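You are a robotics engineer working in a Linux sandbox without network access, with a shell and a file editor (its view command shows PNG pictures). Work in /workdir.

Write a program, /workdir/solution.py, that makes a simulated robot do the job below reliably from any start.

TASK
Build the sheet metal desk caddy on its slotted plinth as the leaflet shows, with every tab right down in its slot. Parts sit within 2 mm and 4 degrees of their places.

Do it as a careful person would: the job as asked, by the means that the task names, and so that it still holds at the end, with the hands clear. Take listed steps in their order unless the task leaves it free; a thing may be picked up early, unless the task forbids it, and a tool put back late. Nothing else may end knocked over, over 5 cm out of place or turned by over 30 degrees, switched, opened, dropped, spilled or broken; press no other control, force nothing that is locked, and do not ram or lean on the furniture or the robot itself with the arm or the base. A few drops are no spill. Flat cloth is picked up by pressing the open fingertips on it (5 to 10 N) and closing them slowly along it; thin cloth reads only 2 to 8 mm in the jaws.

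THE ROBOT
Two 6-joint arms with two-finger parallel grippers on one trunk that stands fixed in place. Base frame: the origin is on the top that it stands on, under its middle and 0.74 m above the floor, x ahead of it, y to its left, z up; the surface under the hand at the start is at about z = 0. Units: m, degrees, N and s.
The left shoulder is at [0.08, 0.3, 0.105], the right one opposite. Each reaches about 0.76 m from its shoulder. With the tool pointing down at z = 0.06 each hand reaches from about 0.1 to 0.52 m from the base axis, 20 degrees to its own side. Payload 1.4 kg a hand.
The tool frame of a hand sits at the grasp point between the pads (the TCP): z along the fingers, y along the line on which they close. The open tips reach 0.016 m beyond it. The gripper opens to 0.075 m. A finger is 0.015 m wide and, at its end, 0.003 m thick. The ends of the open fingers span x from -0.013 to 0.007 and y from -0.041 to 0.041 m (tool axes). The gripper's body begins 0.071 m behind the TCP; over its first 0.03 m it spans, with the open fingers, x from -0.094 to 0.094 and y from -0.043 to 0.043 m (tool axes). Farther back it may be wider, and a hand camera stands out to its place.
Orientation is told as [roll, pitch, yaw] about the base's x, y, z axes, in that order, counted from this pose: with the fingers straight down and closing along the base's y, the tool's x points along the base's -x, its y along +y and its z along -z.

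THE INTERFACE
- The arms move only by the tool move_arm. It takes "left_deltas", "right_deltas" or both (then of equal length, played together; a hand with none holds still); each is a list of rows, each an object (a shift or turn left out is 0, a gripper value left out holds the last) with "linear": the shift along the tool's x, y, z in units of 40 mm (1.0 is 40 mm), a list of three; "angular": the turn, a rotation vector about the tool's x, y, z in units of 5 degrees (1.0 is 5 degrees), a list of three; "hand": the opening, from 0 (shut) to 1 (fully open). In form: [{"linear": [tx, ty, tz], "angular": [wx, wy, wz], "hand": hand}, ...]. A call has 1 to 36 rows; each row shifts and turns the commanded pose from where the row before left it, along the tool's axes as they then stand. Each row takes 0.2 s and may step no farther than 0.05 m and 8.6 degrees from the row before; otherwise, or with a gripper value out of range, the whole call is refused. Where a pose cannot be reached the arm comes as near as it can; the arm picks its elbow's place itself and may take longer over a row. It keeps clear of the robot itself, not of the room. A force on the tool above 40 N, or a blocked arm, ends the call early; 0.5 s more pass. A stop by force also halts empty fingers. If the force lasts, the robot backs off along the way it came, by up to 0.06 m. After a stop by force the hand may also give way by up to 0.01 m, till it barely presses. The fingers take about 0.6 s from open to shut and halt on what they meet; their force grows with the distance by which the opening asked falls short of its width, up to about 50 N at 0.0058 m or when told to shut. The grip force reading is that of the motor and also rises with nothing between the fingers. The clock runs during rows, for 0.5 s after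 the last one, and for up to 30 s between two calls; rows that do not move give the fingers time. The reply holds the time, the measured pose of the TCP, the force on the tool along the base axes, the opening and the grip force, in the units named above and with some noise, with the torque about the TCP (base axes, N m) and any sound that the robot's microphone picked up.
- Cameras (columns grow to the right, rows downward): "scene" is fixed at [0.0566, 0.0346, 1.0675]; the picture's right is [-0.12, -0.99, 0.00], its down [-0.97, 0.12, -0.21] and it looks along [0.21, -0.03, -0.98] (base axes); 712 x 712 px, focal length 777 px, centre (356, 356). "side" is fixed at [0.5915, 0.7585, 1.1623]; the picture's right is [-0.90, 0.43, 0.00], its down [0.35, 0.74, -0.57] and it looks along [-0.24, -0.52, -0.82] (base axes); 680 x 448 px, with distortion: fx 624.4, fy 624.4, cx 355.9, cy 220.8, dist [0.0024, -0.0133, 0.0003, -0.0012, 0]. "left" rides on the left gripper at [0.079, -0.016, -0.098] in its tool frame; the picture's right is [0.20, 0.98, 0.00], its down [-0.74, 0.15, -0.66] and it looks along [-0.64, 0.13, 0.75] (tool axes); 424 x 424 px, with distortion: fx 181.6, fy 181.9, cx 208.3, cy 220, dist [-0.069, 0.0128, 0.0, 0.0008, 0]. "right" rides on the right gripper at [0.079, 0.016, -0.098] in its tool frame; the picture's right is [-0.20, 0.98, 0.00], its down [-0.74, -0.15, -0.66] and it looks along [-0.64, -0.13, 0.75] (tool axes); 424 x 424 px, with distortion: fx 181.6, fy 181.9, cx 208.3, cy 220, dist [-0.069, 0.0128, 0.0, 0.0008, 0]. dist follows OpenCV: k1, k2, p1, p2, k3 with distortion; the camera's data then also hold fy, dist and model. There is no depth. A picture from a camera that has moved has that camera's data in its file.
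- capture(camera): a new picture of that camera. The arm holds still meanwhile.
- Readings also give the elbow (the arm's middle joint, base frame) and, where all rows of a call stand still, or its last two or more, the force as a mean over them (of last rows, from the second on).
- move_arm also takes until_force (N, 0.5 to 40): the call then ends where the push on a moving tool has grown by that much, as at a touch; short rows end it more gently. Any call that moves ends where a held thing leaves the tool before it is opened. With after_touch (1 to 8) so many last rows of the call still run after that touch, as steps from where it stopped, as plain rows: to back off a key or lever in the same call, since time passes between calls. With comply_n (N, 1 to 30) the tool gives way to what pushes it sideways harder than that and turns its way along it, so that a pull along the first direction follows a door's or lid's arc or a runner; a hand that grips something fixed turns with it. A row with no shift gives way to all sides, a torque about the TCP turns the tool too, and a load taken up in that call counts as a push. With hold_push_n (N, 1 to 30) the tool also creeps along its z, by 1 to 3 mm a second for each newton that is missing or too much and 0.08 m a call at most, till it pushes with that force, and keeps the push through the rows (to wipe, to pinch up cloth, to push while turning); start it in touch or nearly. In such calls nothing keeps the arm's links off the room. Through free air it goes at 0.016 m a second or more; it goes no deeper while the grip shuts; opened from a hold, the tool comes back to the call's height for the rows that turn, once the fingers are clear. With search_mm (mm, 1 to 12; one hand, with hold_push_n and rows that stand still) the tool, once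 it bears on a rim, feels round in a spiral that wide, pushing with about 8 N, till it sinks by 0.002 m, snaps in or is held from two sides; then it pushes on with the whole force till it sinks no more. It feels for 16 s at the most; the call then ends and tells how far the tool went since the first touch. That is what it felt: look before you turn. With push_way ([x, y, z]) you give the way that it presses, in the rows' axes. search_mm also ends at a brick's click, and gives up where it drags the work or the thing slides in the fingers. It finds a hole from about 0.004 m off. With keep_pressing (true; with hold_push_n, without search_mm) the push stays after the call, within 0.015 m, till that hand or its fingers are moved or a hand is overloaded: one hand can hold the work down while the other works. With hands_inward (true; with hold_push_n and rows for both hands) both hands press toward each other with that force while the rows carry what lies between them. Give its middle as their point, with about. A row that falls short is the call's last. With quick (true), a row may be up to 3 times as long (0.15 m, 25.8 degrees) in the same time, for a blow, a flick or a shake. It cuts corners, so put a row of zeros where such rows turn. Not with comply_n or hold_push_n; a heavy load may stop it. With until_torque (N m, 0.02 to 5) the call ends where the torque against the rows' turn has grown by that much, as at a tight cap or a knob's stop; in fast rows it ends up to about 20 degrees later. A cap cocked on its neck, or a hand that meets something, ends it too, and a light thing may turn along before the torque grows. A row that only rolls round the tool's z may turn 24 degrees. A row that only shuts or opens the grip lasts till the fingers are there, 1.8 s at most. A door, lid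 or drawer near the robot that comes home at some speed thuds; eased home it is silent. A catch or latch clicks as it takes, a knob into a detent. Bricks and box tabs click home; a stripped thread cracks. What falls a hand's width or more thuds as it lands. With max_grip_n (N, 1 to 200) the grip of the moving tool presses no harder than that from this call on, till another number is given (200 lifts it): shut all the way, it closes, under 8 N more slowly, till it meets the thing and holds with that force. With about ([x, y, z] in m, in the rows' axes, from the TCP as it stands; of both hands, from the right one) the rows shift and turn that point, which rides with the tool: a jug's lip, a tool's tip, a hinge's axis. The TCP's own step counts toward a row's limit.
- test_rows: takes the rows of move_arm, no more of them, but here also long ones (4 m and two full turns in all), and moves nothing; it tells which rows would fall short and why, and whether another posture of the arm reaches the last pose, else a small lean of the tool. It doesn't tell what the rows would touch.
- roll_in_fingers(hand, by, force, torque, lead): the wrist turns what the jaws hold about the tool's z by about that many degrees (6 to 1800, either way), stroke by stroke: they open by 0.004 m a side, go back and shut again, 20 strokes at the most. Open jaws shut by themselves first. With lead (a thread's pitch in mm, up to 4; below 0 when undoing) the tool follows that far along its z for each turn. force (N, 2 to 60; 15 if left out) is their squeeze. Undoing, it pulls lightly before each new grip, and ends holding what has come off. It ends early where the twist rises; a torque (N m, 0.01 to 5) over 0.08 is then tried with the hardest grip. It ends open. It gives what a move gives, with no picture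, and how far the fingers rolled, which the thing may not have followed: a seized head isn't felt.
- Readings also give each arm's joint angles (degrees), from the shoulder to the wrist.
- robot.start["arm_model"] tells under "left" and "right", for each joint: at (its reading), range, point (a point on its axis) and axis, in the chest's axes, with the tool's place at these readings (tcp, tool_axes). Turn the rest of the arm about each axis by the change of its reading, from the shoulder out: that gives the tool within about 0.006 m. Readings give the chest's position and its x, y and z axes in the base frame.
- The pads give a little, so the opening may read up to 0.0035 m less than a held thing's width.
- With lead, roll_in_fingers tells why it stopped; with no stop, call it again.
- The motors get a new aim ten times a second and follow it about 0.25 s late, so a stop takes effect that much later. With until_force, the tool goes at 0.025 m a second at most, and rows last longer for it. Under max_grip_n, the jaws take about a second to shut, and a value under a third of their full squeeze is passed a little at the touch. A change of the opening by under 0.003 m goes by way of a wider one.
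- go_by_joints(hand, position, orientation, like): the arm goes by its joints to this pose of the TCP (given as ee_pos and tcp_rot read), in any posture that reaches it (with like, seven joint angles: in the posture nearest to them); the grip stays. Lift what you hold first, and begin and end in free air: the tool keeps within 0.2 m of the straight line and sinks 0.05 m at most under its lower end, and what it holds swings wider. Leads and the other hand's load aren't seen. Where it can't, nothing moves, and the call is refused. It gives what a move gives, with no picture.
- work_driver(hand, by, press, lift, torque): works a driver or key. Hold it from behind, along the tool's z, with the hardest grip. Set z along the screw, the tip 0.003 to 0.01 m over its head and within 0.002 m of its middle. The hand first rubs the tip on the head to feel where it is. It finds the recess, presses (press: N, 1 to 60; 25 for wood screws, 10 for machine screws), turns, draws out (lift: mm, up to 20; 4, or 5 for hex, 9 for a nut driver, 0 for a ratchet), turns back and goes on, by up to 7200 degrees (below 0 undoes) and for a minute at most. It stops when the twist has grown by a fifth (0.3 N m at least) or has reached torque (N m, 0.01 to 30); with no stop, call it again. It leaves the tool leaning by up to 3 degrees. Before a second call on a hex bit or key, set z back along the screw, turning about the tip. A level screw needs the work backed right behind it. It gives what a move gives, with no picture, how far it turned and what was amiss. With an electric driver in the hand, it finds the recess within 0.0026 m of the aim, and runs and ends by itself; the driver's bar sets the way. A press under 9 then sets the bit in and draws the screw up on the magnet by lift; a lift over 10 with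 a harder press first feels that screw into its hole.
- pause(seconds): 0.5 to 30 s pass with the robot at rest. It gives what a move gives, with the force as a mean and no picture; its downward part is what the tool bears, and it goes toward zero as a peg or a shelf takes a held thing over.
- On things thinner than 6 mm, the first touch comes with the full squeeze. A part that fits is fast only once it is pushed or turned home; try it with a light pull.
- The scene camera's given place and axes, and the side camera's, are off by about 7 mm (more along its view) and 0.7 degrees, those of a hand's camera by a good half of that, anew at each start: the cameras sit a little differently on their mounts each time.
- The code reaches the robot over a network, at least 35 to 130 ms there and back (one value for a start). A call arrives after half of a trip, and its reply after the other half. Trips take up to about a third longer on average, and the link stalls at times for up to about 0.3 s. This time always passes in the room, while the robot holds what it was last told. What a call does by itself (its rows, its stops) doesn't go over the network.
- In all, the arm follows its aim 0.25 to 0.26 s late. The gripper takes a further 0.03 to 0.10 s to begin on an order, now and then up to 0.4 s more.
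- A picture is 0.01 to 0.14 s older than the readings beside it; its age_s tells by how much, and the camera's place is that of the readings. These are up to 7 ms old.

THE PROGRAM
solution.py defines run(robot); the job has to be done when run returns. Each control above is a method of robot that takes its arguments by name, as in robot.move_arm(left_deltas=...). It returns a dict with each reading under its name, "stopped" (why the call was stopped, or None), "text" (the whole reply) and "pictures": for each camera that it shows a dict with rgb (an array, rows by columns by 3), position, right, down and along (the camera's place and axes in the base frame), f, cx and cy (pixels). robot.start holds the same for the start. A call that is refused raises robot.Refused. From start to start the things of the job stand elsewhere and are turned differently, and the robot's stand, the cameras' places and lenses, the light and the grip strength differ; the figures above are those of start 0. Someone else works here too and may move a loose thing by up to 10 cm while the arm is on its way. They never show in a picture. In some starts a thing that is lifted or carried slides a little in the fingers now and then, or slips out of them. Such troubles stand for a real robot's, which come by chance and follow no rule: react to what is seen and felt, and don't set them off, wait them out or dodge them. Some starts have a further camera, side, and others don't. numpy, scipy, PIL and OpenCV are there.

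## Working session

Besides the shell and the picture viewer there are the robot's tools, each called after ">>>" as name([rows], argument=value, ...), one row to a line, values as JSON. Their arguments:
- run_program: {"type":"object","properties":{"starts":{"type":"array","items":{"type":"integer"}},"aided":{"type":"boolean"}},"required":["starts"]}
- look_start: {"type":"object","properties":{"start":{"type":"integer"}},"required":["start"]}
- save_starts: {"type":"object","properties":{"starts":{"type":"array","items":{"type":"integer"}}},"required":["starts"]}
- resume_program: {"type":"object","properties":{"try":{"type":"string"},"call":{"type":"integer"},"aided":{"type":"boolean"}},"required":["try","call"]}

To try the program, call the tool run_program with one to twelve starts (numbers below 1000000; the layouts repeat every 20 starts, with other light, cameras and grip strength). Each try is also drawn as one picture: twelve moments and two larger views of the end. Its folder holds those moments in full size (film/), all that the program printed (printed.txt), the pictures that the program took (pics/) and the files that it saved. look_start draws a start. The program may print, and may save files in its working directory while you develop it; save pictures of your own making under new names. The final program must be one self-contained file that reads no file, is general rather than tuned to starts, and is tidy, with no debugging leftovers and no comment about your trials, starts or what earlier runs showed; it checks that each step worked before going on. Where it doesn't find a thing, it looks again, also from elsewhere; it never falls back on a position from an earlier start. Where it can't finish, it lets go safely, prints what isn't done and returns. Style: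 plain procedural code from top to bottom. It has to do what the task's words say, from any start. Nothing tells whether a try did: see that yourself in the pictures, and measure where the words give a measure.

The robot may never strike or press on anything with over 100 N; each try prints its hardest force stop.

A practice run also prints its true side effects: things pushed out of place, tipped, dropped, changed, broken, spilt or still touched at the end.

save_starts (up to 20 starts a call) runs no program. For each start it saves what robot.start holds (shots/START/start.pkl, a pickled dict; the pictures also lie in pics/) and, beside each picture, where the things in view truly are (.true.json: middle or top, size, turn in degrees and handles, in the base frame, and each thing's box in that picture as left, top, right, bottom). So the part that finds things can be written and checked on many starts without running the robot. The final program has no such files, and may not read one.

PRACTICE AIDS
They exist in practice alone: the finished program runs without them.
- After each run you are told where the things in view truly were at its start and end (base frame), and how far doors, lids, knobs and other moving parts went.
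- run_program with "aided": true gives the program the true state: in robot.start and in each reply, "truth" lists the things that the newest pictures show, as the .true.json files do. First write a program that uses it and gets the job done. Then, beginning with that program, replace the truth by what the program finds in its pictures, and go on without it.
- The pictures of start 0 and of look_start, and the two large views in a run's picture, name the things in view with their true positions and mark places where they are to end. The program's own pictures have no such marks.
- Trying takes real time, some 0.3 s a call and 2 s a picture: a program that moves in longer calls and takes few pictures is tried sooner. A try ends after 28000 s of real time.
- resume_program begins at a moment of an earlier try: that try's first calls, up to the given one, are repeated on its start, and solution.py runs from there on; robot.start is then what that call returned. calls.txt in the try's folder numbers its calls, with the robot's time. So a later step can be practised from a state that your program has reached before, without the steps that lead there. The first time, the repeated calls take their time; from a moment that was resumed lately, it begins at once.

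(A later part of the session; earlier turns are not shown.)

```bash
cd /workdir; wc -l src/*; cat src/a_geo.py src/b_arm.py
```

```text
  236 src/a_geo.py
   99 src/b_arm.py
  185 src/c_fit.py
  226 src/d_find.py
  137 src/e_room.py
  187 src/f_plan.py
  291 src/g_move.py
  301 src/h_job.py
 1662 total
"""Builds the sheet metal desk caddy: seven parts, in the leaflet's order, tabs into slots.

The scene camera finds the things roughly. The hand cameras fit the parts' and the plinth's
edges exactly, so each part is steered onto its slots by sight and then felt home.
"""
import functools
import itertools

import cv2
import numpy as np
from scipy.optimize import least_squares
from scipy.spatial import ConvexHull
from scipy.spatial.distance import cdist
from scipy.spatial.transform import Rotation

MM = 0.001
DEG = np.pi / 180
HANDS = ("left", "right")


# ---------------------------------------------------------------- poses

def shift(x=0.0, y=0.0, z=0.0):
    T = np.eye(4)
    T[:3, 3] = x, y, z
    return T


def turn(axis, angle):
    """Turn about axis 0, 1 or 2; an array of angles gives a stack of poses."""
    angle = np.asarray(angle, float)
    T = np.zeros(angle.shape + (4, 4))
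    i, j = (axis + 1) % 3, (axis + 2) % 3
    T[..., 3, 3] = T[..., axis, axis] = 1
    T[..., i, i] = T[..., j, j] = np.cos(angle)
    T[..., j, i] = np.sin(angle)
    T[..., i, j] = -np.sin(angle)
    return T


def frame(R, p):
    T = np.eye(4)
    T[:3, :3], T[:3, 3] = R, p
    return T


def inv(T):
    return np.linalg.inv(T)


def twist(v):
    """The pose of a six-vector: shift, then rotation vector."""
    return frame(cv2.Rodrigues(np.array(v[3:], float))[0], v[:3])


def untwist(T):
    return np.r_[T[:3, 3], Rotation.from_matrix(T[:3, :3]).as_rotvec()]


def apply(T, points):
    return points @ np.swapaxes(T[..., :3, :3], -1, -2) + T[..., None, :3, 3]


def yaw_of(T):
    return np.arctan2(T[1, 0] - T[0, 1], T[0, 0] + T[1, 1])


def tilt_of(T):
    return np.arccos(np.clip(T[2, 2], -1, 1))


def wrap(angle, period=2 * np.pi):
    return (angle + period / 2) % period - period / 2


def norm(v):
    return np.linalg.norm(v, axis=-1)


def unit(v):
    return v / (norm(v)[..., None] + 1e-12)


# ---------------------------------------------------------------- solids

def block(x0, x1, y0, y1, z0, z1):
    """Corners of a box given in millimetres."""
    return np.array(list(itertools.product((x0, x1), (y0, y1), (z0, z1))), float) * MM


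def planes_of(blocks):
    """Outward face planes (n, 6, 4) of six-faced convex solids given by their corners (n, 8, 3)."""
    faces = blocks[:, [[0, 1, 2, 3], [4, 5, 6, 7], [0, 1, 4, 5], [2, 3, 6, 7], [0, 2, 4, 6], [1, 3, 5, 7]]]
    n = unit(np.cross(faces[:, :, 3] - faces[:, :, 0], faces[:, :, 2] - faces[:, :, 1]))
    n *= np.sign((n * (faces.mean(2) - blocks.mean(1)[:, None])).sum(-1))[..., None]
    return np.concatenate([n, -(faces * n[:, :, None]).sum(-1).max(-1)[..., None]], -1)


def ray_hits(eye, points, planes, start=0.0, end=1.0, grow=0.0):
    """Whether the ray from eye through each point meets a solid between these shares of its length."""
    if not len(planes):
        return np.zeros(len(points), bool)
    outside = planes[..., :3] @ eye + planes[..., 3] - grow
    slope = np.tensordot(points - eye, planes[..., :3], (1, 2))
    t = -outside / np.where(np.abs(slope) < 1e-12, 1e-12, slope)
    enter = np.where(slope <= -1e-12, t, -np.inf).max(-1)
    leave = np.where(slope > -1e-12, t, np.inf).min(-1)
    return (np.maximum(enter, start) < np.minimum(leave, end)).any(-1)


# ---------------------------------------------------------------- the caddy

TAB = 8 * MM
PLINTH_TOP = 18 * MM
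BEND = 3.0
PLINTH = "plinth"

# In the leaflet's order: width, depth and height, the place on the plinth (all in mm),
# the walls that bear a tab, whether the front is open, and the paint's hue (degrees in Cb, Cr).
DESIGN = {
    "tall letter pocket": dict(size=(86, 41, 85), place=(-58, 26.5), aside=(0, 0), tabs="lrb", open=True, hue=-63),
    "note pocket": dict(size=(86, 41, 50), place=(-58, -21.5), aside=(0, -10), tabs="lrb", open=True, hue=None),
    "tall pen tube": dict(size=(32, 32, 90), place=(12, 31), aside=(8, 0), tabs="lrbf", open=False, hue=124),
    "middle pen tube": dict(size=(32, 32, 70), place=(48, 31), aside=(12, 0), tabs="lrbf", open=False, hue=151),
    "short pen tube": dict(size=(32, 32, 50), place=(84, 31), aside=(12, 0), tabs="lrbf", open=False, hue=110),
    "clip well": dict(size=(44, 36, 24), place=(18, -25), aside=(6, -4), tabs="lr", open=False, hue=-23),
    "ticket pocket": dict(size=(50, 31, 38), place=(75, -26.5), aside=(6, -4), tabs="lrb", open=True, hue=-117),
}


def tabs_of(design):
    """Each tab's middle, the direction along its wall and the wall's outward normal."""
    w, d, _ = design["size"]
    side_y = 8 - d / 2 if design["open"] else 0
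    spots = {"l": ((1 - w / 2, side_y), (-1, 0)), "r": ((w / 2 - 1, side_y), (1, 0)),
             "b": ((0, d / 2 - 1), (0, 1)), "f": ((0, 1 - d / 2), (0, -1))}
    return [(np.array([*p, 0.0]), np.array([-n[1], n[0], 0.0]), np.array([*n, 0.0]))
            for p, n in (spots[k] for k in design["tabs"])]


def edge(a, b, face1, face2, kind=0, pitch=2.0):
    """Rows of (point, tangent, the two faces' normals, kind) along an edge given in millimetres."""
    a, b = np.array(a, float), np.array(b, float)
    n = max(1, round(norm(b - a) / pitch))
    return [np.r_[(a + (b - a) * (i + 0.5) / n) * MM, unit(b - a), face1, face2, kind] for i in range(n)]


def resting_poses(blocks, turns):
    """The ways in which a part can lie on a level top at z = 0, the upright one first."""
    volumes = np.ptp(blocks, axis=1).prod(1)
    middle = volumes @ blocks.mean(1) / volumes.sum()
    faces = ConvexHull(blocks.reshape(-1, 3)).equations
    poses = []
    for *normal, offset in faces[np.argsort(faces[:, 2])]:
        normal = np.array(normal)
        foot = middle - normal * (normal @ middle + offset)
        inside = faces[faces[:, :3] @ normal < 0.9999] @ np.r_[foot, 1]
        alike = turn(2, np.arange(turns) * 2 * np.pi / turns)[:, :3, :3] @ normal
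        if inside.max() < -0.02 * MM and all((alike @ -T[2, :3]).max() < 0.98 for T in poses):
            R = Rotation.align_vectors([[0, 0, -1]], [normal])[0].as_matrix()
            poses.append(frame(R, np.r_[-(R @ middle)[:2] * (len(poses) > 0), -offset]))
    return poses


def part_model(design):
    """A part's solids, edges and bends; its origin lies in the middle of its lower rim."""
    w, d, h = design["size"]
    x, y = w / 2, d / 2
    up, ex, ey = np.eye(3)[2], np.eye(3)[0], np.eye(3)[1]
    front = -y if design["open"] else BEND - y
    walls = [(np.array([s * x, front, 0]), np.array([s * x, y - BEND, 0]), s * ex) for s in (-1, 1)]
    walls += [(np.array([BEND - x, s * y, 0]), np.array([x - BEND, s * y, 0]), s * ey)
              for s in ((1,) if design["open"] else (1, -1))]
    corners = [(sx, sy) for sx in (-1, 1) for sy in ((1,) if design["open"] else (1, -1))]
    tabs = tabs_of(design)
    blocks, edges = [], []
    for a, b, n in walls:
        ends = np.array([a, b, a - 2 * n, b - 2 * n])
        low, high = ends.min(0), ends.max(0)
        blocks.append(block(low[0], high[0], low[1], high[1], 0, h))
        for inset, face in ((0, n), (2, -n)):
            edges += edge(a - inset * n + h * up, b - inset * n + h * up, face, up)
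            edges += [e for e in edge(a - inset * n, b - inset * n, face, -up)
                      if all(norm(e[:3] / MM - p) > 7.5 for p, _, _ in tabs)]
            if design["open"] and n[0]:
                edges += edge(a - inset * n + up, a - inset * n + (h - 1) * up, face, -ey)
    for sx, sy in corners:
        blocks.append(block(*sorted((sx * (x - BEND), sx * (x - 0.8))), *sorted((sy * (y - BEND), sy * (y - 0.8))), 0, h))
    for p, t, n in tabs:
        ends = np.array([p - 5.5 * t - n, p + 5.5 * t + n])
        low, high = ends.min(0), ends.max(0)
        blocks.append(block(low[0], high[0], low[1], high[1], -8, 0))
        for s in (-1, 1):
            edges += edge(p + s * n - 4 * t - 8 * up, p + s * n + 4 * t - 8 * up, s * n, -up, pitch=1.4)
            for k in (-1, 1):
                edges += edge(p + s * n + 6 * k * t - 1.5 * up, p + s * n + 6 * k * t - 5 * up, s * n, k * t)
    blocks = np.array(blocks)
    rim = [a - n + (b - a) * s for a, b, n in walls for s in np.linspace(-0.03, 1.03, 2 + int(norm(b - a) / 5))]
    cloud = np.array([p + z * up for p in rim for z in np.linspace(0, h, 2 + h // 15)]) * MM
    turns = 1 if design["open"] else 4 if w == d else 2
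    return dict(design, blocks=blocks, planes=planes_of(blocks), edges=np.array(edges), cloud=cloud,
                bends=[(np.array([sx * (x - BEND), sy * (y - BEND), 0]) * MM, sx, sy) for sx, sy in corners],
                height=h * MM, hull=block(-x, x, -y, y, -8, h),
                tips=np.array([p + k * 4.5 * t - 8 * up for p, t, _ in tabs for k in (-1, 1)]) * MM,
                seat=shift(*np.array(design["place"]) * MM),
                turns=turns, walls=walls, rests=resting_poses(blocks, turns))


def plinth_model():
    """The plinth's slots and outline; its origin lies in the middle of its top."""
    up, ex = np.eye(3)[2], np.eye(3)[0]
    slots, edges = [], []
    for design in DESIGN.values():
        for p, t, n in tabs_of(design):
            p = p + [*design["place"], 0]
            slots.append(np.array([p + 6.5 * a * t + 1.5 * b * n for a, b in ((-1, -1), (-1, 1), (1, 1), (1, -1))]) * MM)
            for s in (-1, 1):
                edges += edge(p + s * 1.5 * n - 5 * t, p + s * 1.5 * n + 5 * t, up, -s * n, kind=1, pitch=3.3)
                edges += edge(p + s * 6.5 * t - 0.5 * n, p + s * 6.5 * t + 0.5 * n, up, -s * t, kind=1)
    for s in (-1, 1):
        edges += edge((110 * s, -54, 0), (110 * s, 54, 0), up, s * ex, kind=2, pitch=5)
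    blocks = block(-110, 110, -58, 58, -18, -0.2)[None]
    cloud = np.array(list(itertools.product(np.linspace(-110, 110, 12), np.linspace(-60, 60, 7), [0.0]))) * MM
    return dict(blocks=blocks, planes=planes_of(blocks), edges=np.array(edges), bends=[], hue=None,
                slots=np.array(slots), cloud=cloud, hull=block(-110, 110, -61, 61, -18, 0))


MODEL = {name: part_model(design) for name, design in DESIGN.items()}
MODEL[PLINTH] = plinth_model()

# The leaflet leans back from its lower edge, whose middle is its origin; its stand lies behind it.
LEAFLET_FACE = turn(1, 28 * DEG)
LEAFLET = np.array([apply(LEAFLET_FACE, block(-10, 10, -220, 220, 0, 308)), block(-20, 195, -220, 220, 0, 14),
                    block(100, 195, -175, 175, 0, 185)])


# ---------------------------------------------------------------- the arms

# Joints here: base yaw, shoulder, elbow, wrist pitch, wrist yaw, roll; all zero with the
# upper arm upright and the forearm and the tool pointing ahead.
LOW = np.array([-148, -88, -88, -88, -88, -118]) * DEG
HIGH = np.array([148, 118, 85, 88, 88, 118]) * DEG
LINKS = [(2, shift()), (1, shift(0.02)), (1, shift(z=0.264)), (1, shift(0.245, 0, 0.06)), (2, shift(0.074)), (0, shift())]
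TOOL = shift(0.1663, 0, -0.044) @ turn(1, 90 * DEG)
FINGERS_DOWN = turn(1, np.pi)
FULL_OPENING = 75 * MM
PARK = np.array([0, -28, 5, 72, 0, 0]) * DEG
SHOULDER = {"left": np.array([0.06, 0.3, 0.105]), "right": np.array([0.06, -0.3, 0.105])}
# The arms' foot plates, and the scene camera's pole with its flange.
FITTINGS = np.array([block(15, 105, 190, 410, 0, 25), block(15, 105, -410, -190, 0, 25),
                     block(-60, 60, -60, 60, 0, 30), block(-45, 45, -45, 45, 0, 120), block(-28, 28, -28, 28, 0, 700)])


def link_frames(base, q):
    """The frame after each joint, and the tool's, for joint angles (..., 6)."""
    T, frames = shift(*base), []
    for i, (axis, offset) in enumerate(LINKS):
        T = T @ offset @ turn(axis, q[..., i])
        frames.append(T)
    return frames + [T @ TOOL]


def tool_at(base, q):
    return link_frames(base, q)[-1]


def joints_for(base, T):
    """Joint angles (..., 6) for tool poses (..., 4, 4), NaN where they are out of reach."""
    wrist = T @ inv(TOOL)
    x, y, z = np.moveaxis(wrist[..., :3, 3] - base, -1, 0)
    yaw = np.arctan2(y, x)
    wrist = turn(2, -yaw) @ wrist
    swing = np.arcsin(np.clip(wrist[..., 1, 0], -1, 1))
    pitch = np.arctan2(-wrist[..., 2, 0], wrist[..., 0, 0])
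    out, up = np.hypot(x, y) - 0.02 - 0.074 * np.cos(pitch), z + 0.074 * np.sin(pitch)
    upper, fore = 0.264, np.hypot(0.245, 0.06)
    cosine = (out ** 2 + up ** 2 - upper ** 2 - fore ** 2) / (2 * upper * fore)
    bend = np.arccos(np.where(np.abs(cosine) <= 1, cosine, np.nan))
    shoulder = np.arctan2(out, up) - np.arctan2(fore * np.sin(bend), upper + fore * np.cos(bend))
    elbow = bend - np.arctan2(0.245, 0.06)
    rest = turn(2, -swing) @ turn(1, -pitch) @ wrist
    return np.stack([yaw, shoulder, elbow, pitch - shoulder - elbow, swing,
                     np.arctan2(rest[..., 2, 1], rest[..., 1, 1])], -1)


def arm_balls(base, q):
    """Centres (..., n, 3) and radii of balls that cover an arm from its shoulder to its wrist."""
    frames = link_frames(base, q)
    spots = [(0, (0, 0, -0.04), 0.06), (1, (0, 0, 0), 0.055), (1, (0, 0, 0.066), 0.045), (1, (0, 0, 0.132), 0.045),
             (1, (0, 0, 0.198), 0.045), (2, (0, 0, 0), 0.06), (2, (0.04, 0, 0.055), 0.055), (2, (0.11, 0, 0.06), 0.045),
             (2, (0.18, 0, 0.06), 0.045), (3, (0, 0, 0), 0.055), (3, (0.074, 0, 0), 0.05), (3, (0.074, 0, 0.06), 0.048)]
    return (np.stack([frames[i][..., :3, :] @ [*p, 1] for i, p, _ in spots], -2), np.array([r for _, _, r in spots]))


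def read_tool(reply, hand):
    R = Rotation.from_euler("xyz", reply[hand + "_tcp_rot"], degrees=True).as_matrix()
    return frame(R @ FINGERS_DOWN[:3, :3], reply[hand + "_ee_pos"])


def wedge(z0, x0, y0, z1, x1, y1):
    """Corners of a solid between two level rectangles given in millimetres."""
    return np.array([(x[i], y[j], z) for i in (0, 1) for j in (0, 1) for z, x, y in ((z0, x0, y0), (z1, x1, y1))], float) * MM


FINGER = np.array([wedge(16, (-6, 6), (0, 2.5), -9, (-27, 6), (0, 8)),
                   wedge(-9, (-27, 6), (0, 8), -45, (-62, 6), (2, 24)),
                   wedge(-45, (-62, 6), (2, 24), -72, (-92, 6), (3, 30))])
HAND_BODY = np.array([block(-94, 4, -46, 46, -88, -60), block(-88, -14, -31, 31, -200, -88),
                      block(64, 100, -35, 35, -125, -84), block(-15, 80, -22, 22, -140, -105)])


def fingers(opening):
    one = FINGER + [0, opening / 2, 0]
    return np.concatenate([one, one * [1, -1, 1]])


def finger_model(opening):
    """The fingers' outline as their own camera sees it."""
    outer = [(6.5, 2.2, 15), (6.5, 7.4, -10), (6.5, 23.6, -52), (6.5, 23.6, -58.5)]
    inner = [(-8.5, 0, 11.5), (-26.5, 0.3, -9.5), (-44.5, 1, -34.5)]
    edges = []
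    for side in (-1, 1):
        for line, inward in ((outer, -side), (inner, side)):
            points = (np.array(line) + [0, opening / MM / 2, 0]) * [1, side, 1]
                edges += edge(a, b, [1, 0, 0], [0, inward, 0], kind=1)
        edges += edge((6.5, side * (opening / MM / 2 + 0.6), 15), (6.5, side * (opening / MM / 2 + 1.6), 15),
                      [1, 0, 0], [0, 0, -1], kind=1, pitch=0.25)
    return dict(edges=np.array(edges), planes=NO_SOLIDS, bends=[], hue=None)


NO_SOLIDS = np.zeros((0, 6, 4))
SAME = np.eye(4)
```

```bash
cd /workdir; cat src/c_fit.py src/d_find.py
```

```text
# ---------------------------------------------------------------- fitting edges in a picture

def make_view(picture):
    """A picture as brightness and two colour channels, with its lens and its given pose."""
    rgb = picture["rgb"].astype(np.float32)
    grey = cv2.blur(rgb, (5, 5)).reshape(-1, 3)[::7]
    plain = (np.ptp(grey, axis=1) < 0.3 * grey.max(1)) & (grey.max(1) > 50) & (grey.max(1) < 235)
    cast = np.ones(3)
    if plain.sum() > 100:
        # The table, the coolest grey in sight, counts as neutral.
        grey = grey[plain]
        warmth = grey[:, 0] / grey[:, 2]
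        low, high = np.percentile(warmth, (15, 45))
        cast = grey[(warmth >= low) & (warmth <= high)].mean(0)
        cast /= cast.mean()
    rgb = rgb / cast.astype(np.float32)
    luma = rgb @ np.array([0.299, 0.587, 0.114], np.float32)
    axes = np.stack([picture["right"], picture["down"], picture["along"]], 1)
    return dict(image=np.dstack([luma, 0.564 * (rgb[..., 2] - luma), 0.713 * (rgb[..., 0] - luma)]),
                focus=np.array([picture["f"], picture.get("fy", picture["f"])]),
                centre=np.array([picture["cx"], picture["cy"]]),
                dist=np.array(picture.get("dist", np.zeros(5)), float),
                pose=frame(Rotation.from_matrix(axes).as_matrix(), picture["position"]))


def project(view, points):
    """Pixels of points given in the camera's frame."""
    depth = np.maximum(points[..., 2], 5 * MM)
    x, y = np.clip(points[..., 0] / depth, -4, 4), np.clip(points[..., 1] / depth, -4, 4)
    k1, k2, p1, p2, k3 = view["dist"]
    r2 = x * x + y * y
    capped = np.minimum(r2, 3.5)
    radial = 1 + capped * (k1 + capped * (k2 + capped * k3))
    return view["centre"] + view["focus"] * np.stack([x * radial + 2 * p1 * x * y + p2 * (r2 + 2 * x * x),
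                                                      y * radial + 2 * p2 * x * y + p1 * (r2 + 2 * y * y)], -1)


def rays(view, pixels):
    """Directions, in the camera's frame, of pixels."""
    K = np.array([[view["focus"][0], 0, view["centre"][0]], [0, view["focus"][1], view["centre"][1]], [0, 0, 1]])
    flat = cv2.undistortPoints(np.asarray(pixels, float).reshape(-1, 1, 2), K, view["dist"])[:, 0]
    return np.c_[flat, np.ones(len(flat))]


def in_picture(view, pixels, border=3):
    height, width = view["image"].shape[:2]
    return ((pixels > border) & (pixels < np.array([width, height]) - 1 - border)).all(-1)


def visible_edges(view, model, T, screens):
    """The model's edge points that show at pose T (camera's frame), screens being solids in the way.

    Gives points, tangents and outward directions in the model's frame, how likely the brightness
    falls and rises outward there, and which of them have the background behind them.
    """
    eye = inv(T)[:3, 3]
    edges = [model["edges"]]
    for centre, sx, sy in model["bends"]:
        sight = unit((centre - eye) * [1, 1, 0])
        for n in (np.cross(sight, [0, 0, 1]), -np.cross(sight, [0, 0, 1])):
            if n[0] * sx > 0 and n[1] * sy > 0:
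                foot = centre / MM + BEND * n
                edges.append(np.array(edge(foot + [0, 0, 1], foot + [0, 0, model["height"] / MM - 1],
                                           unit(n - sight), unit(n + sight))))
    edges = np.concatenate(edges)
    sight = unit(eye - edges[:, :3])
    facing1, facing2 = (edges[:, 6:9] * sight).sum(1), (edges[:, 9:12] * sight).sum(1)
    seen = apply(T, edges[:, :3])
    keep = (np.maximum(facing1, facing2) > 0.02) & in_picture(view, project(view, seen)) & (seen[:, 2] > 0.02)
    edges, sight, facing1, facing2 = edges[keep], sight[keep], facing1[keep], facing2[keep]
    outline = np.minimum(facing1, facing2) < 0.02
    points, tangents, out = edges[:, :3], edges[:, 3:6], unit(edges[:, 6:9] + edges[:, 9:12])
    across = unit(np.cross(tangents, sight))
    across *= np.sign((across * np.where(edges[:, 12:] > 0, edges[:, 9:12], out)).sum(1) + 1e-9)[:, None]
    # A face that looks up is brighter than the wall below it, and a pale one than anything behind it.
    odds, sky = np.ones((len(edges), 2)), (view["pose"] @ T)[2, :3]
    for top, side, facing in ((edges[:, 6:9], edges[:, 9:12], facing1), (edges[:, 9:12], edges[:, 6:9], facing2)):
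        lit = (top @ sky > 0.8) & (facing > 0.1) & (~outline | (model["hue"] is None))
        odds[lit, ((across * side).sum(1) > 0)[lit].astype(int)] = 0.2
    odds[edges[:, 12] > 0] = 1, 0
    keep = ~ray_hits(eye, points + 0.3 * MM * out, model["planes"])
    keep &= ~ray_hits(eye, points, screens @ T, end=0.985, grow=1.2 * MM)
    pixel = norm(eye - points)[:, None] / view["focus"][0]
    outline &= ~ray_hits(eye, points + 1.5 * pixel * across, model["planes"], end=3.0)
    return points[keep], tangents[keep], across[keep], odds[keep], outline[keep]


def paint_of(model):
    return np.array([np.cos(model["hue"] * DEG), np.sin(model["hue"] * DEG)])


def strongest(response, offsets, reach):
    """For each profile, the offset and strength of the peak that is strong and near."""
    middle = response[:, 1:-1]
    peaks = (middle >= response[:, :-2]) & (middle > response[:, 2:]) & (np.abs(offsets[1:-1]) <= reach)
    best = np.argmax(np.where(peaks, middle, 0) * np.exp(-(offsets[1:-1] / reach) ** 2), axis=1)
    rows = np.arange(len(best))
    a, b, c = response[rows, best], response[rows, best + 1], response[rows, best + 2]
    fine = 0.25 * (a - c) / np.minimum(a - 2 * b + c, -1e-6)
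    return offsets[best + 1] + np.clip(fine, -0.25, 0.25), np.where(peaks[rows, best], np.maximum(b, 0), 0)


def measure_edges(view, model, T, seen, reach):
    """How far each edge point lies from its edge in the picture.

    Gives rows of (how the pixel moves with the model's six-vector, offset in pixels, weight).
    """
    points, tangents, across, odds, outline = seen
    base = project(view, apply(T, points))
    motion = np.stack([(project(view, apply(T, points + 1e-5 * e)) - base) / 1e-5 for e in np.eye(3)], -1)
    along = unit(np.einsum("nij,nj->ni", motion, tangents))
    normal = along[:, ::-1] * [1, -1]
    normal *= np.sign(np.einsum("ni,nij,nj->n", normal, motion, across))[:, None]
    slope = np.einsum("ni,nij->nj", normal, motion)
    jacobian = np.c_[slope, np.cross(points, slope)]
    steps = np.arange(-np.ceil(reach) - 2, np.ceil(reach) + 2.1, 0.5)
    profile = sum(cv2.remap(view["image"], (base[:, None] + steps[:, None] * normal[:, None] + s * along[:, None])
                            .astype(np.float32), None, cv2.INTER_CUBIC, borderMode=cv2.BORDER_REPLICATE)
                  for s in (-0.7, 0, 0.7)) / 3
    offsets = steps[2:-2]
    luma = (profile[:, 3:-1, 0] - profile[:, 1:-3, 0]) * 0.7 + (profile[:, 4:, 0] - profile[:, :-4, 0]) * 0.15
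    offset, strength = strongest(np.maximum(-luma * odds[:, :1], luma * odds[:, 1:]), offsets, reach)
    weight = np.clip((strength - 2) / 10, 0, 1)
    if model["hue"] is None:
        return np.c_[jacobian, offset, weight]
    paint = profile[..., 1:] @ paint_of(model)
    paint_offset, paint_strength = strongest(paint[:, :-4] - paint[:, 4:], offsets, reach + 0.5)
    paint_weight = np.clip((paint_strength - 2) / 6, 0, 1) * outline
    coarse = reach > 2.5
    return np.r_[np.c_[jacobian, offset, weight * (0.1 if coarse else 1)],
                 np.c_[jacobian, paint_offset, paint_weight * (1 if coarse else 0.3)]]


def carry(rows, T):
    """Edge rows of a member at pose T within a body, as rows of that body."""
    slope = rows[:, :3] @ T[:3, :3].T
    return np.c_[slope, rows[:, 3:6] @ T[:3, :3].T + np.cross(T[:3, 3], slope), rows[:, 6:]]


def spread(mm, degrees):
    """The information matrix of a pose that is known within these bounds."""
    return np.diag(1 / np.r_[np.ones(3) * mm * MM, np.ones(3) * degrees * DEG] ** 2)


def moved_to(info, T):
    """An information matrix for one frame as that of a frame at pose T within it."""
    R, lever = T[:3, :3], np.cross(T[:3, 3], T[:3, :3].T).T
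    change = np.block([[R, lever], [np.zeros((3, 3)), R]])
    return change.T @ info @ change


def fit_body(view, members, guess, known, screens, reaches=(6, 4, 2.5, 1.5, 1.2), start=None):
    """Fits a rigid body of (model, pose in the body) members to a picture.

    guess is its pose in the camera's frame and known the information that this guess holds.
    Gives the pose, the information after the fit, the share and number of edge points matched,
    and how sharply they match.
    """
    T = guess if start is None else start
    solids = [model["planes"] @ inv(place) for model, place in members]
    info, share, count, match = known, 0.0, 0, 0.0
    for step, reach in enumerate(reaches):
        if step == 0 or step == len(reaches) - 2 or reach > 3:
            seen = [visible_edges(view, model, T @ place,
                                  np.concatenate([screens] + [s @ inv(T) for j, s in enumerate(solids) if j != i]))
                    for i, (model, place) in enumerate(members)]
        rows = [carry(measure_edges(view, model, T @ place, s, reach), place)
                for (model, place), s in zip(members, seen) if len(s[0])]
        if not rows:
            return dict(pose=T, info=known, share=0.0, count=0, match=0.0)
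        found = [r.reshape(-1, len(s[0]), 8) for r, s in zip(rows, [s for s in seen if len(s[0])])]
        hits = np.concatenate([((np.abs(r[..., 6]) < 0.9) & (r[..., 7] > 0.05)).any(0) for r in found])
        match = np.concatenate([(np.sqrt(r[..., 7]) * np.exp(-(r[..., 6] / 0.8) ** 2)).max(0) for r in found]).mean()
        share, count = hits.mean(), int(hits.sum())
        rows = np.concatenate(rows)
        jacobian, offset, weight = rows[:, :6], rows[:, 6], rows[:, 7]
        drift, move = untwist(inv(guess) @ T), np.zeros(6)
        for scale in (reach, reach / 2, reach / 3, reach / 3):
            robust = weight / (1 + ((offset - jacobian @ move) / scale) ** 2) ** 2 / (0.4 + 0.15 * reach) ** 2
            info = known + (jacobian * robust[:, None]).T @ jacobian
            move = np.linalg.solve(info, jacobian.T @ (robust * offset) - known @ drift)
        T = T @ twist(move)
    return dict(pose=T, info=info, share=share, count=count, match=match)


# ---------------------------------------------------------------- finding things in a picture

def on_level(view, pixels, height):
    """Where the rays of pixels meet a level plane."""
    eye, directions = view["pose"][:3, 3], rays(view, pixels) @ view["pose"][:3, :3].T
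    return eye + directions * ((height - eye[2]) / np.minimum(directions[:, 2], -0.02))[:, None]


def find_mount(view, nominal, opening):
    """A hand camera's pose in its tool's frame, from where its fingers show."""
    model, guess = [(finger_model(opening), SAME)], inv(nominal)
    fits = [fit_body(view, model, guess, spread(5, 0.3), NO_SOLIDS, (6, 3, 1.5, 1.2), shift(x, y, z) @ guess)
            for x, y, z in itertools.product((-6 * MM, 0, 6 * MM), (-6 * MM, 0, 6 * MM), (-4 * MM, 4 * MM))]
    best = max(fits, key=lambda fit: fit["count"])
    return inv(best["pose"]), best["share"]


def slot_marks(view):
    """Pixels, and places at the plinth's height, of dark marks that have a slot's size."""
    luma = cv2.GaussianBlur(view["image"][..., 0], (0, 0), 0.6)
    size = 2 * int(2 + 2.5 * MM * view["focus"][0] / max(view["pose"][2, 3], 0.08)) + 1
    ground = cv2.morphologyEx(luma, cv2.MORPH_CLOSE, np.ones((size, size), np.uint8))
    dark = (luma < 0.8 * ground) & (ground > 0.75 * np.median(luma))
    count, labels, stats, centres = cv2.connectedComponentsWithStats(dark.astype(np.uint8))
    marks = []
    for i in range(1, count):
        x, y, width, height, area = stats[i]
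        if 3 <= area <= 600:
            rows, columns = np.nonzero(labels[y:y + height, x:x + width] == i)
            points = on_level(view, np.c_[columns + x, rows + y], PLINTH_TOP)[:, :2]
            short, long = np.sqrt(12 * np.maximum(np.linalg.eigvalsh(np.cov(points.T)), 0))
            if 7 * MM < long < 20 * MM and short < 0.65 * long:
                marks.append([*centres[i], *points.mean(0)])
    return np.array(marks).reshape(-1, 4)


def plinth_guesses(view):
    """Poses of the plinth, in the camera's frame, under which many dark marks are its slots."""
    marks = slot_marks(view)
    if len(marks) < 5:
        return []
    centres = MODEL[PLINTH]["slots"].mean(1)
    slots, spots = centres[:, 0] + 1j * centres[:, 1], marks[:, 2] + 1j * marks[:, 3]
    gaps = np.abs(spots[:, None] - spots)
    i, j = np.nonzero(np.triu((gaps > 0.025) & (gaps < 0.08)))
    pick = np.random.default_rng(0).permutation(len(i))[:600]
    i, j = i[pick], j[pick]
    a, b = np.nonzero(~np.eye(len(slots), dtype=bool))
    ratio = (spots[j] - spots[i])[:, None] / (slots[b] - slots[a])
    pair, match = np.nonzero(np.abs(np.abs(ratio) - 1) < 0.08)
    spin = ratio[pair, match]
    origin = spots[i[pair]] - spin * slots[a[match]]
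    grid = np.full((1000, 1000), 255, np.uint8)

    def cells(z):
        return (np.clip(z.real / 0.002 + 400, 0, 999).astype(int), np.clip(z.imag / 0.002 + 500, 0, 999).astype(int))

    grid[cells(spots)] = 0
    nearness = np.exp(-(cv2.distanceTransform(grid, cv2.DIST_L2, 3) / 2.0) ** 2)
    scores = nearness[cells(origin[:, None] + spin[:, None] * slots)].sum(1)
    guesses, taken = [], []
    for k in np.argsort(-scores)[:60]:
        if scores[k] < 3.5 or len(guesses) == 5:
            break
        if any(abs(origin[k] - origin[m]) < 0.008 and abs(spin[k] - spin[m]) < 0.15 for m in taken):
            continue
        taken.append(k)
        rough = inv(view["pose"]) @ shift(origin[k].real, origin[k].imag, PLINTH_TOP) @ turn(2, np.angle(spin[k]))

        def misses(v):
            offsets = project(view, apply(rough @ twist(v), centres))[:, None] - marks[:, :2]
            nearest = offsets[np.arange(len(centres)), norm(offsets).argmin(1)]
            return np.r_[nearest.ravel(), v[:3] / 0.02, v[3:] / 0.06]

        v = np.zeros(6)
        for tolerance in (0.004 * view["focus"][0] / norm(rough[:3, 3]), 1.0):
            v = least_squares(misses, v, loss="cauchy", f_scale=tolerance, x_scale="jac", max_nfev=15).x
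        guesses.append(rough @ twist(v))
    return guesses


def find_plinth(view):
    """The bare plinth's fit in a picture, or None."""
    fits = [fit_body(view, [(MODEL[PLINTH], SAME)], guess, spread(10, 3), NO_SOLIDS, (2, 1.5, 1.2))
            for guess in plinth_guesses(view)]
    fits = [fit for fit in fits if fit["count"] >= 70 and tilt_of(view["pose"] @ fit["pose"]) < 15 * DEG]
    return max(fits, key=lambda fit: fit["count"], default=None)


def paint_map(view, hue):
    """How much each pixel shows of the paint of that hue; no hue stands for the pale cream one."""
    image = cv2.GaussianBlur(view["image"], (0, 0), 0.7)
    tint = (image[..., 1] + 1j * image[..., 2]) / (image[..., 0] + 15)
    if hue is None:
        warmth = (tint * np.exp(-143j * DEG)).real
        vivid = cv2.dilate((np.abs(tint) > 0.11).astype(np.uint8), np.ones((5, 5), np.uint8))
        lit = np.clip(image[..., 0] / np.median(image[..., 0]) * 3 - 1.3, 0, 1)
        return (np.clip((warmth - 0.006) / 0.022, 0, 1) * lit * (1 - vivid)).astype(np.float32)
    tint = tint * np.exp(-1j * hue * DEG)
    return np.clip((tint.real - 2 * np.abs(tint.imag) - 0.04) / 0.14, 0, 1).astype(np.float32)


def shade(view, solids, balls=()):
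    """The pixels that these solids (corners) and balls (centre and radius) cover."""
    mask = np.zeros(view["image"].shape[:2], np.uint8)
    to_camera = inv(view["pose"])
    steps = np.linspace(0, 1, 5)[:, None, None, None]
    outlines = [(c[:, None] + steps * (c - c[:, None])).reshape(-1, 3) for c in solids]
    outlines += [ball[:3] + ball[3] * unit(np.array(list(itertools.product((-1, 0, 1), repeat=3)), float))
                 for ball in balls]
    for outline in outlines:
        points = apply(to_camera, outline)
        points = points[points[:, 2] > 0.25 * norm(points)]
        if len(points) > 2:
            cv2.fillConvexPoly(mask, cv2.convexHull(project(view, points).round().astype(np.int32)), 1)
    return cv2.dilate(mask, np.ones((5, 5), np.uint8)) > 0


def find_leaflet(view, hidden):
    """The pose of the large cream sheet, or None."""
    luma = view["image"][..., 0]
    cream = (cv2.blur(paint_map(view, None), (5, 5)) > 0.6) & (luma > 0.9 * np.median(luma))
    votes = np.where(hidden, 0, cv2.morphologyEx(cream.astype(np.float32), cv2.MORPH_CLOSE, np.ones((15, 15))) - 0.45)
    votes = cv2.blur(votes, (5, 5))
    across, up = np.meshgrid(np.linspace(-0.205, 0.205, 21), np.linspace(0.005, 0.295, 15))
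    sheet = apply(LEAFLET_FACE, np.c_[0 * up.ravel(), across.ravel(), up.ravel()])
    best = np.array([0.5, 0.0, 0.0])
    for step, counts in (((0.02, 0.03, 10 * DEG), (11, 14, 3)), ((0.004, 0.005, 1.5 * DEG), (5, 6, 5))):
        trials = best + np.array(list(itertools.product(*(range(-n, n + 1) for n in counts)))) * step
        poses = turn(2, trials[:, 2])
        poses[:, :2, 3] = trials[:, :2]
        pixels = project(view, apply(inv(view["pose"]) @ poses, sheet)).astype(np.float32)
        scores = cv2.remap(votes, pixels, None, cv2.INTER_LINEAR).mean(1)
        best = trials[scores.argmax()]
    return poses[scores.argmax()] if scores.max() > 0.05 else None


def match_outline(view, model, paint, shown, spot, rests, yaws):
    """The resting pose near a spot whose outline covers the paint best, and how well it does."""
    eye = view["pose"][:3, 3]
    ahead = unit(spot + [0, 0, model["height"] / 2] - eye)
    right = unit(np.cross(ahead, [0.01, 1, 0]))
    axes, focus, half = np.c_[right, np.cross(ahead, right), ahead], norm(spot - eye) / (1.8 * MM), 56
    grid = np.dstack([*(np.meshgrid(*[np.arange(-half, half + 1) / focus] * 2)), np.ones((2 * half + 1,) * 2)])
    pixels = project(view, grid @ axes.T @ view["pose"][:3, :3]).astype(np.float32)
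    paint, shown = (cv2.GaussianBlur(cv2.remap(m, pixels, None, cv2.INTER_LINEAR), (0, 0), 0.7) for m in (paint, shown))
    best = (0.0, None)
    for rest, yaw in itertools.product(rests, yaws):
        pose = shift(*spot) @ turn(2, yaw) @ rest
        corners = (apply(pose, model["blocks"]) - eye) @ axes
        corners = corners[..., :2] / np.maximum(corners[..., 2:], 0.02) * focus
        low = np.floor(corners.min((0, 1))) - 5
        size = np.ceil(corners.max((0, 1)) - low).astype(int) + 6
        if size.max() > 2 * half:
            continue
        outline = np.zeros(2 * size[::-1], np.uint8)
        for corner in ((corners - low) * 32 + 8).astype(np.int32):
            cv2.fillConvexPoly(outline, cv2.convexHull(corner), 1, shift=4)
        outline = cv2.GaussianBlur(cv2.resize(outline.astype(np.float32), size, interpolation=cv2.INTER_AREA), (0, 0), 0.9)
        around = cv2.dilate((outline > 0.2).astype(np.float32), np.ones((7, 7), np.uint8))
        due = 0.8 * cv2.matchTemplate(shown, outline ** 2, cv2.TM_CCORR) + 0.2 * (outline ** 2).sum()
        found = np.maximum(cv2.matchTemplate(paint ** 2, around, cv2.TM_CCORR), 0.1 * due)
        _, score, _, place = cv2.minMaxLoc(cv2.matchTemplate(paint, outline, cv2.TM_CCORR) / np.sqrt(due * found))
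        if score > best[0]:
            ray = axes @ np.r_[(np.array(place) - half - low) / focus, 1]
            best = (score, rest, yaw, np.r_[(eye + ray * ((ahead * norm(spot + [0, 0, model["height"] / 2] - eye))[2]
                                                          / min(ray[2], -0.05)))[:2], spot[2]])
    return best


def resting(pose, mm, degrees, height_mm, tilt_degrees):
    """The information matrix of a thing at rest whose place, turn, height and tilt are known so well."""
    R = np.kron(np.eye(2), pose[:3, :3])
    return R.T @ spread(np.array([mm, mm, height_mm]), np.array([tilt_degrees, tilt_degrees, degrees])) @ R


def looks_right(view, name, T, hidden):
    """Whether enough of a part at pose T (camera's frame) shows, and in its own paint."""
    points = apply(T, MODEL[name]["cloud"])
    pixels, heights = project(view, points), apply(view["pose"], points)[:, 2]
    columns, rows = np.clip(pixels.round().astype(int), 0, np.array(hidden.shape[::-1]) - 1).T
    shown = in_picture(view, pixels) & ~hidden[rows, columns]
    if shown.mean() < 0.45:
        return False
    image = view["image"]
    if DESIGN[name]["hue"] is None:
        top = shown & (heights > heights.max() - 3 * MM)
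        around = image[max(rows.min() - 15, 0):rows.max() + 15, max(columns.min() - 15, 0):columns.max() + 15, 0]
        bright = cv2.dilate(image[..., 0], np.ones((3, 3), np.uint8))[rows[top], columns[top]]
        return top.sum() > 5 and np.percentile(bright, 30) > 1.25 * np.percentile(around, 40)
    tint = image[rows[shown], columns[shown], 1:] @ [1, 1j]
    tint = tint[np.abs(wrap(np.angle(tint) - DESIGN[name]["hue"] * DEG)) < 35 * DEG].sum()
    misses = {other: abs(wrap(np.angle(tint) - design["hue"] * DEG)) for other, design in DESIGN.items() if design["hue"]}
    return min(misses, key=misses.get) == name


def find_part(view, name, hidden, screens, rests, level=0.0):
    """Looks all over a picture for a part that rests in one of these ways; gives its fit or None."""
    model, eye = MODEL[name], view["pose"][:3, 3]
    shown = 1 - hidden.astype(np.float32)
    paint = paint_map(view, model["hue"]) * shown
    count, labels, stats, centres = cv2.connectedComponentsWithStats(
        cv2.dilate((paint > 0.45).astype(np.uint8), np.ones((3, 3), np.uint8)))
    spots = on_level(view, centres, level + model["height"] / 2)
    distance = norm(spots - eye)
    areas = stats[:, 4] * (distance / view["focus"][0] / MM) ** 2
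    likely = [i for i in np.argsort(np.abs(np.log(areas / 2000))) if i and 250 < areas[i] < 25000 and stats[i, 4] > 30
              and -0.1 < spots[i, 0] < 0.72 and abs(spots[i, 1]) < 0.68 and eye[2] > 0.45 * distance[i]]
    fits = []
    for i in likely[:5]:
        score, *match = match_outline(view, model, paint, shown, np.r_[spots[i, :2], level], rests,
                                      np.arange(0, 360 / (model["turns"] if len(rests) == 1 else 1), 12) * DEG)
        if score < 0.6:
            continue
        rest, yaw, spot = match
        score, *match = match_outline(view, model, paint, shown, spot, [rest], yaw + np.arange(-9, 10, 3) * DEG)
        if score < 0.7:
            continue
        pose = shift(*match[2]) @ turn(2, match[1]) @ rest
        fit = fit_body(view, [(model, SAME)], inv(view["pose"]) @ pose, resting(pose, 6, 6, 3, 1), screens,
                       (3, 2, 1.5, 1.2))
        if fit["share"] > 0.45 and looks_right(view, name, fit["pose"], hidden):
            fits.append(dict(fit, score=score, rest=rest))
    return max(fits, key=lambda fit: fit["score"] + fit["share"], default=None)
```

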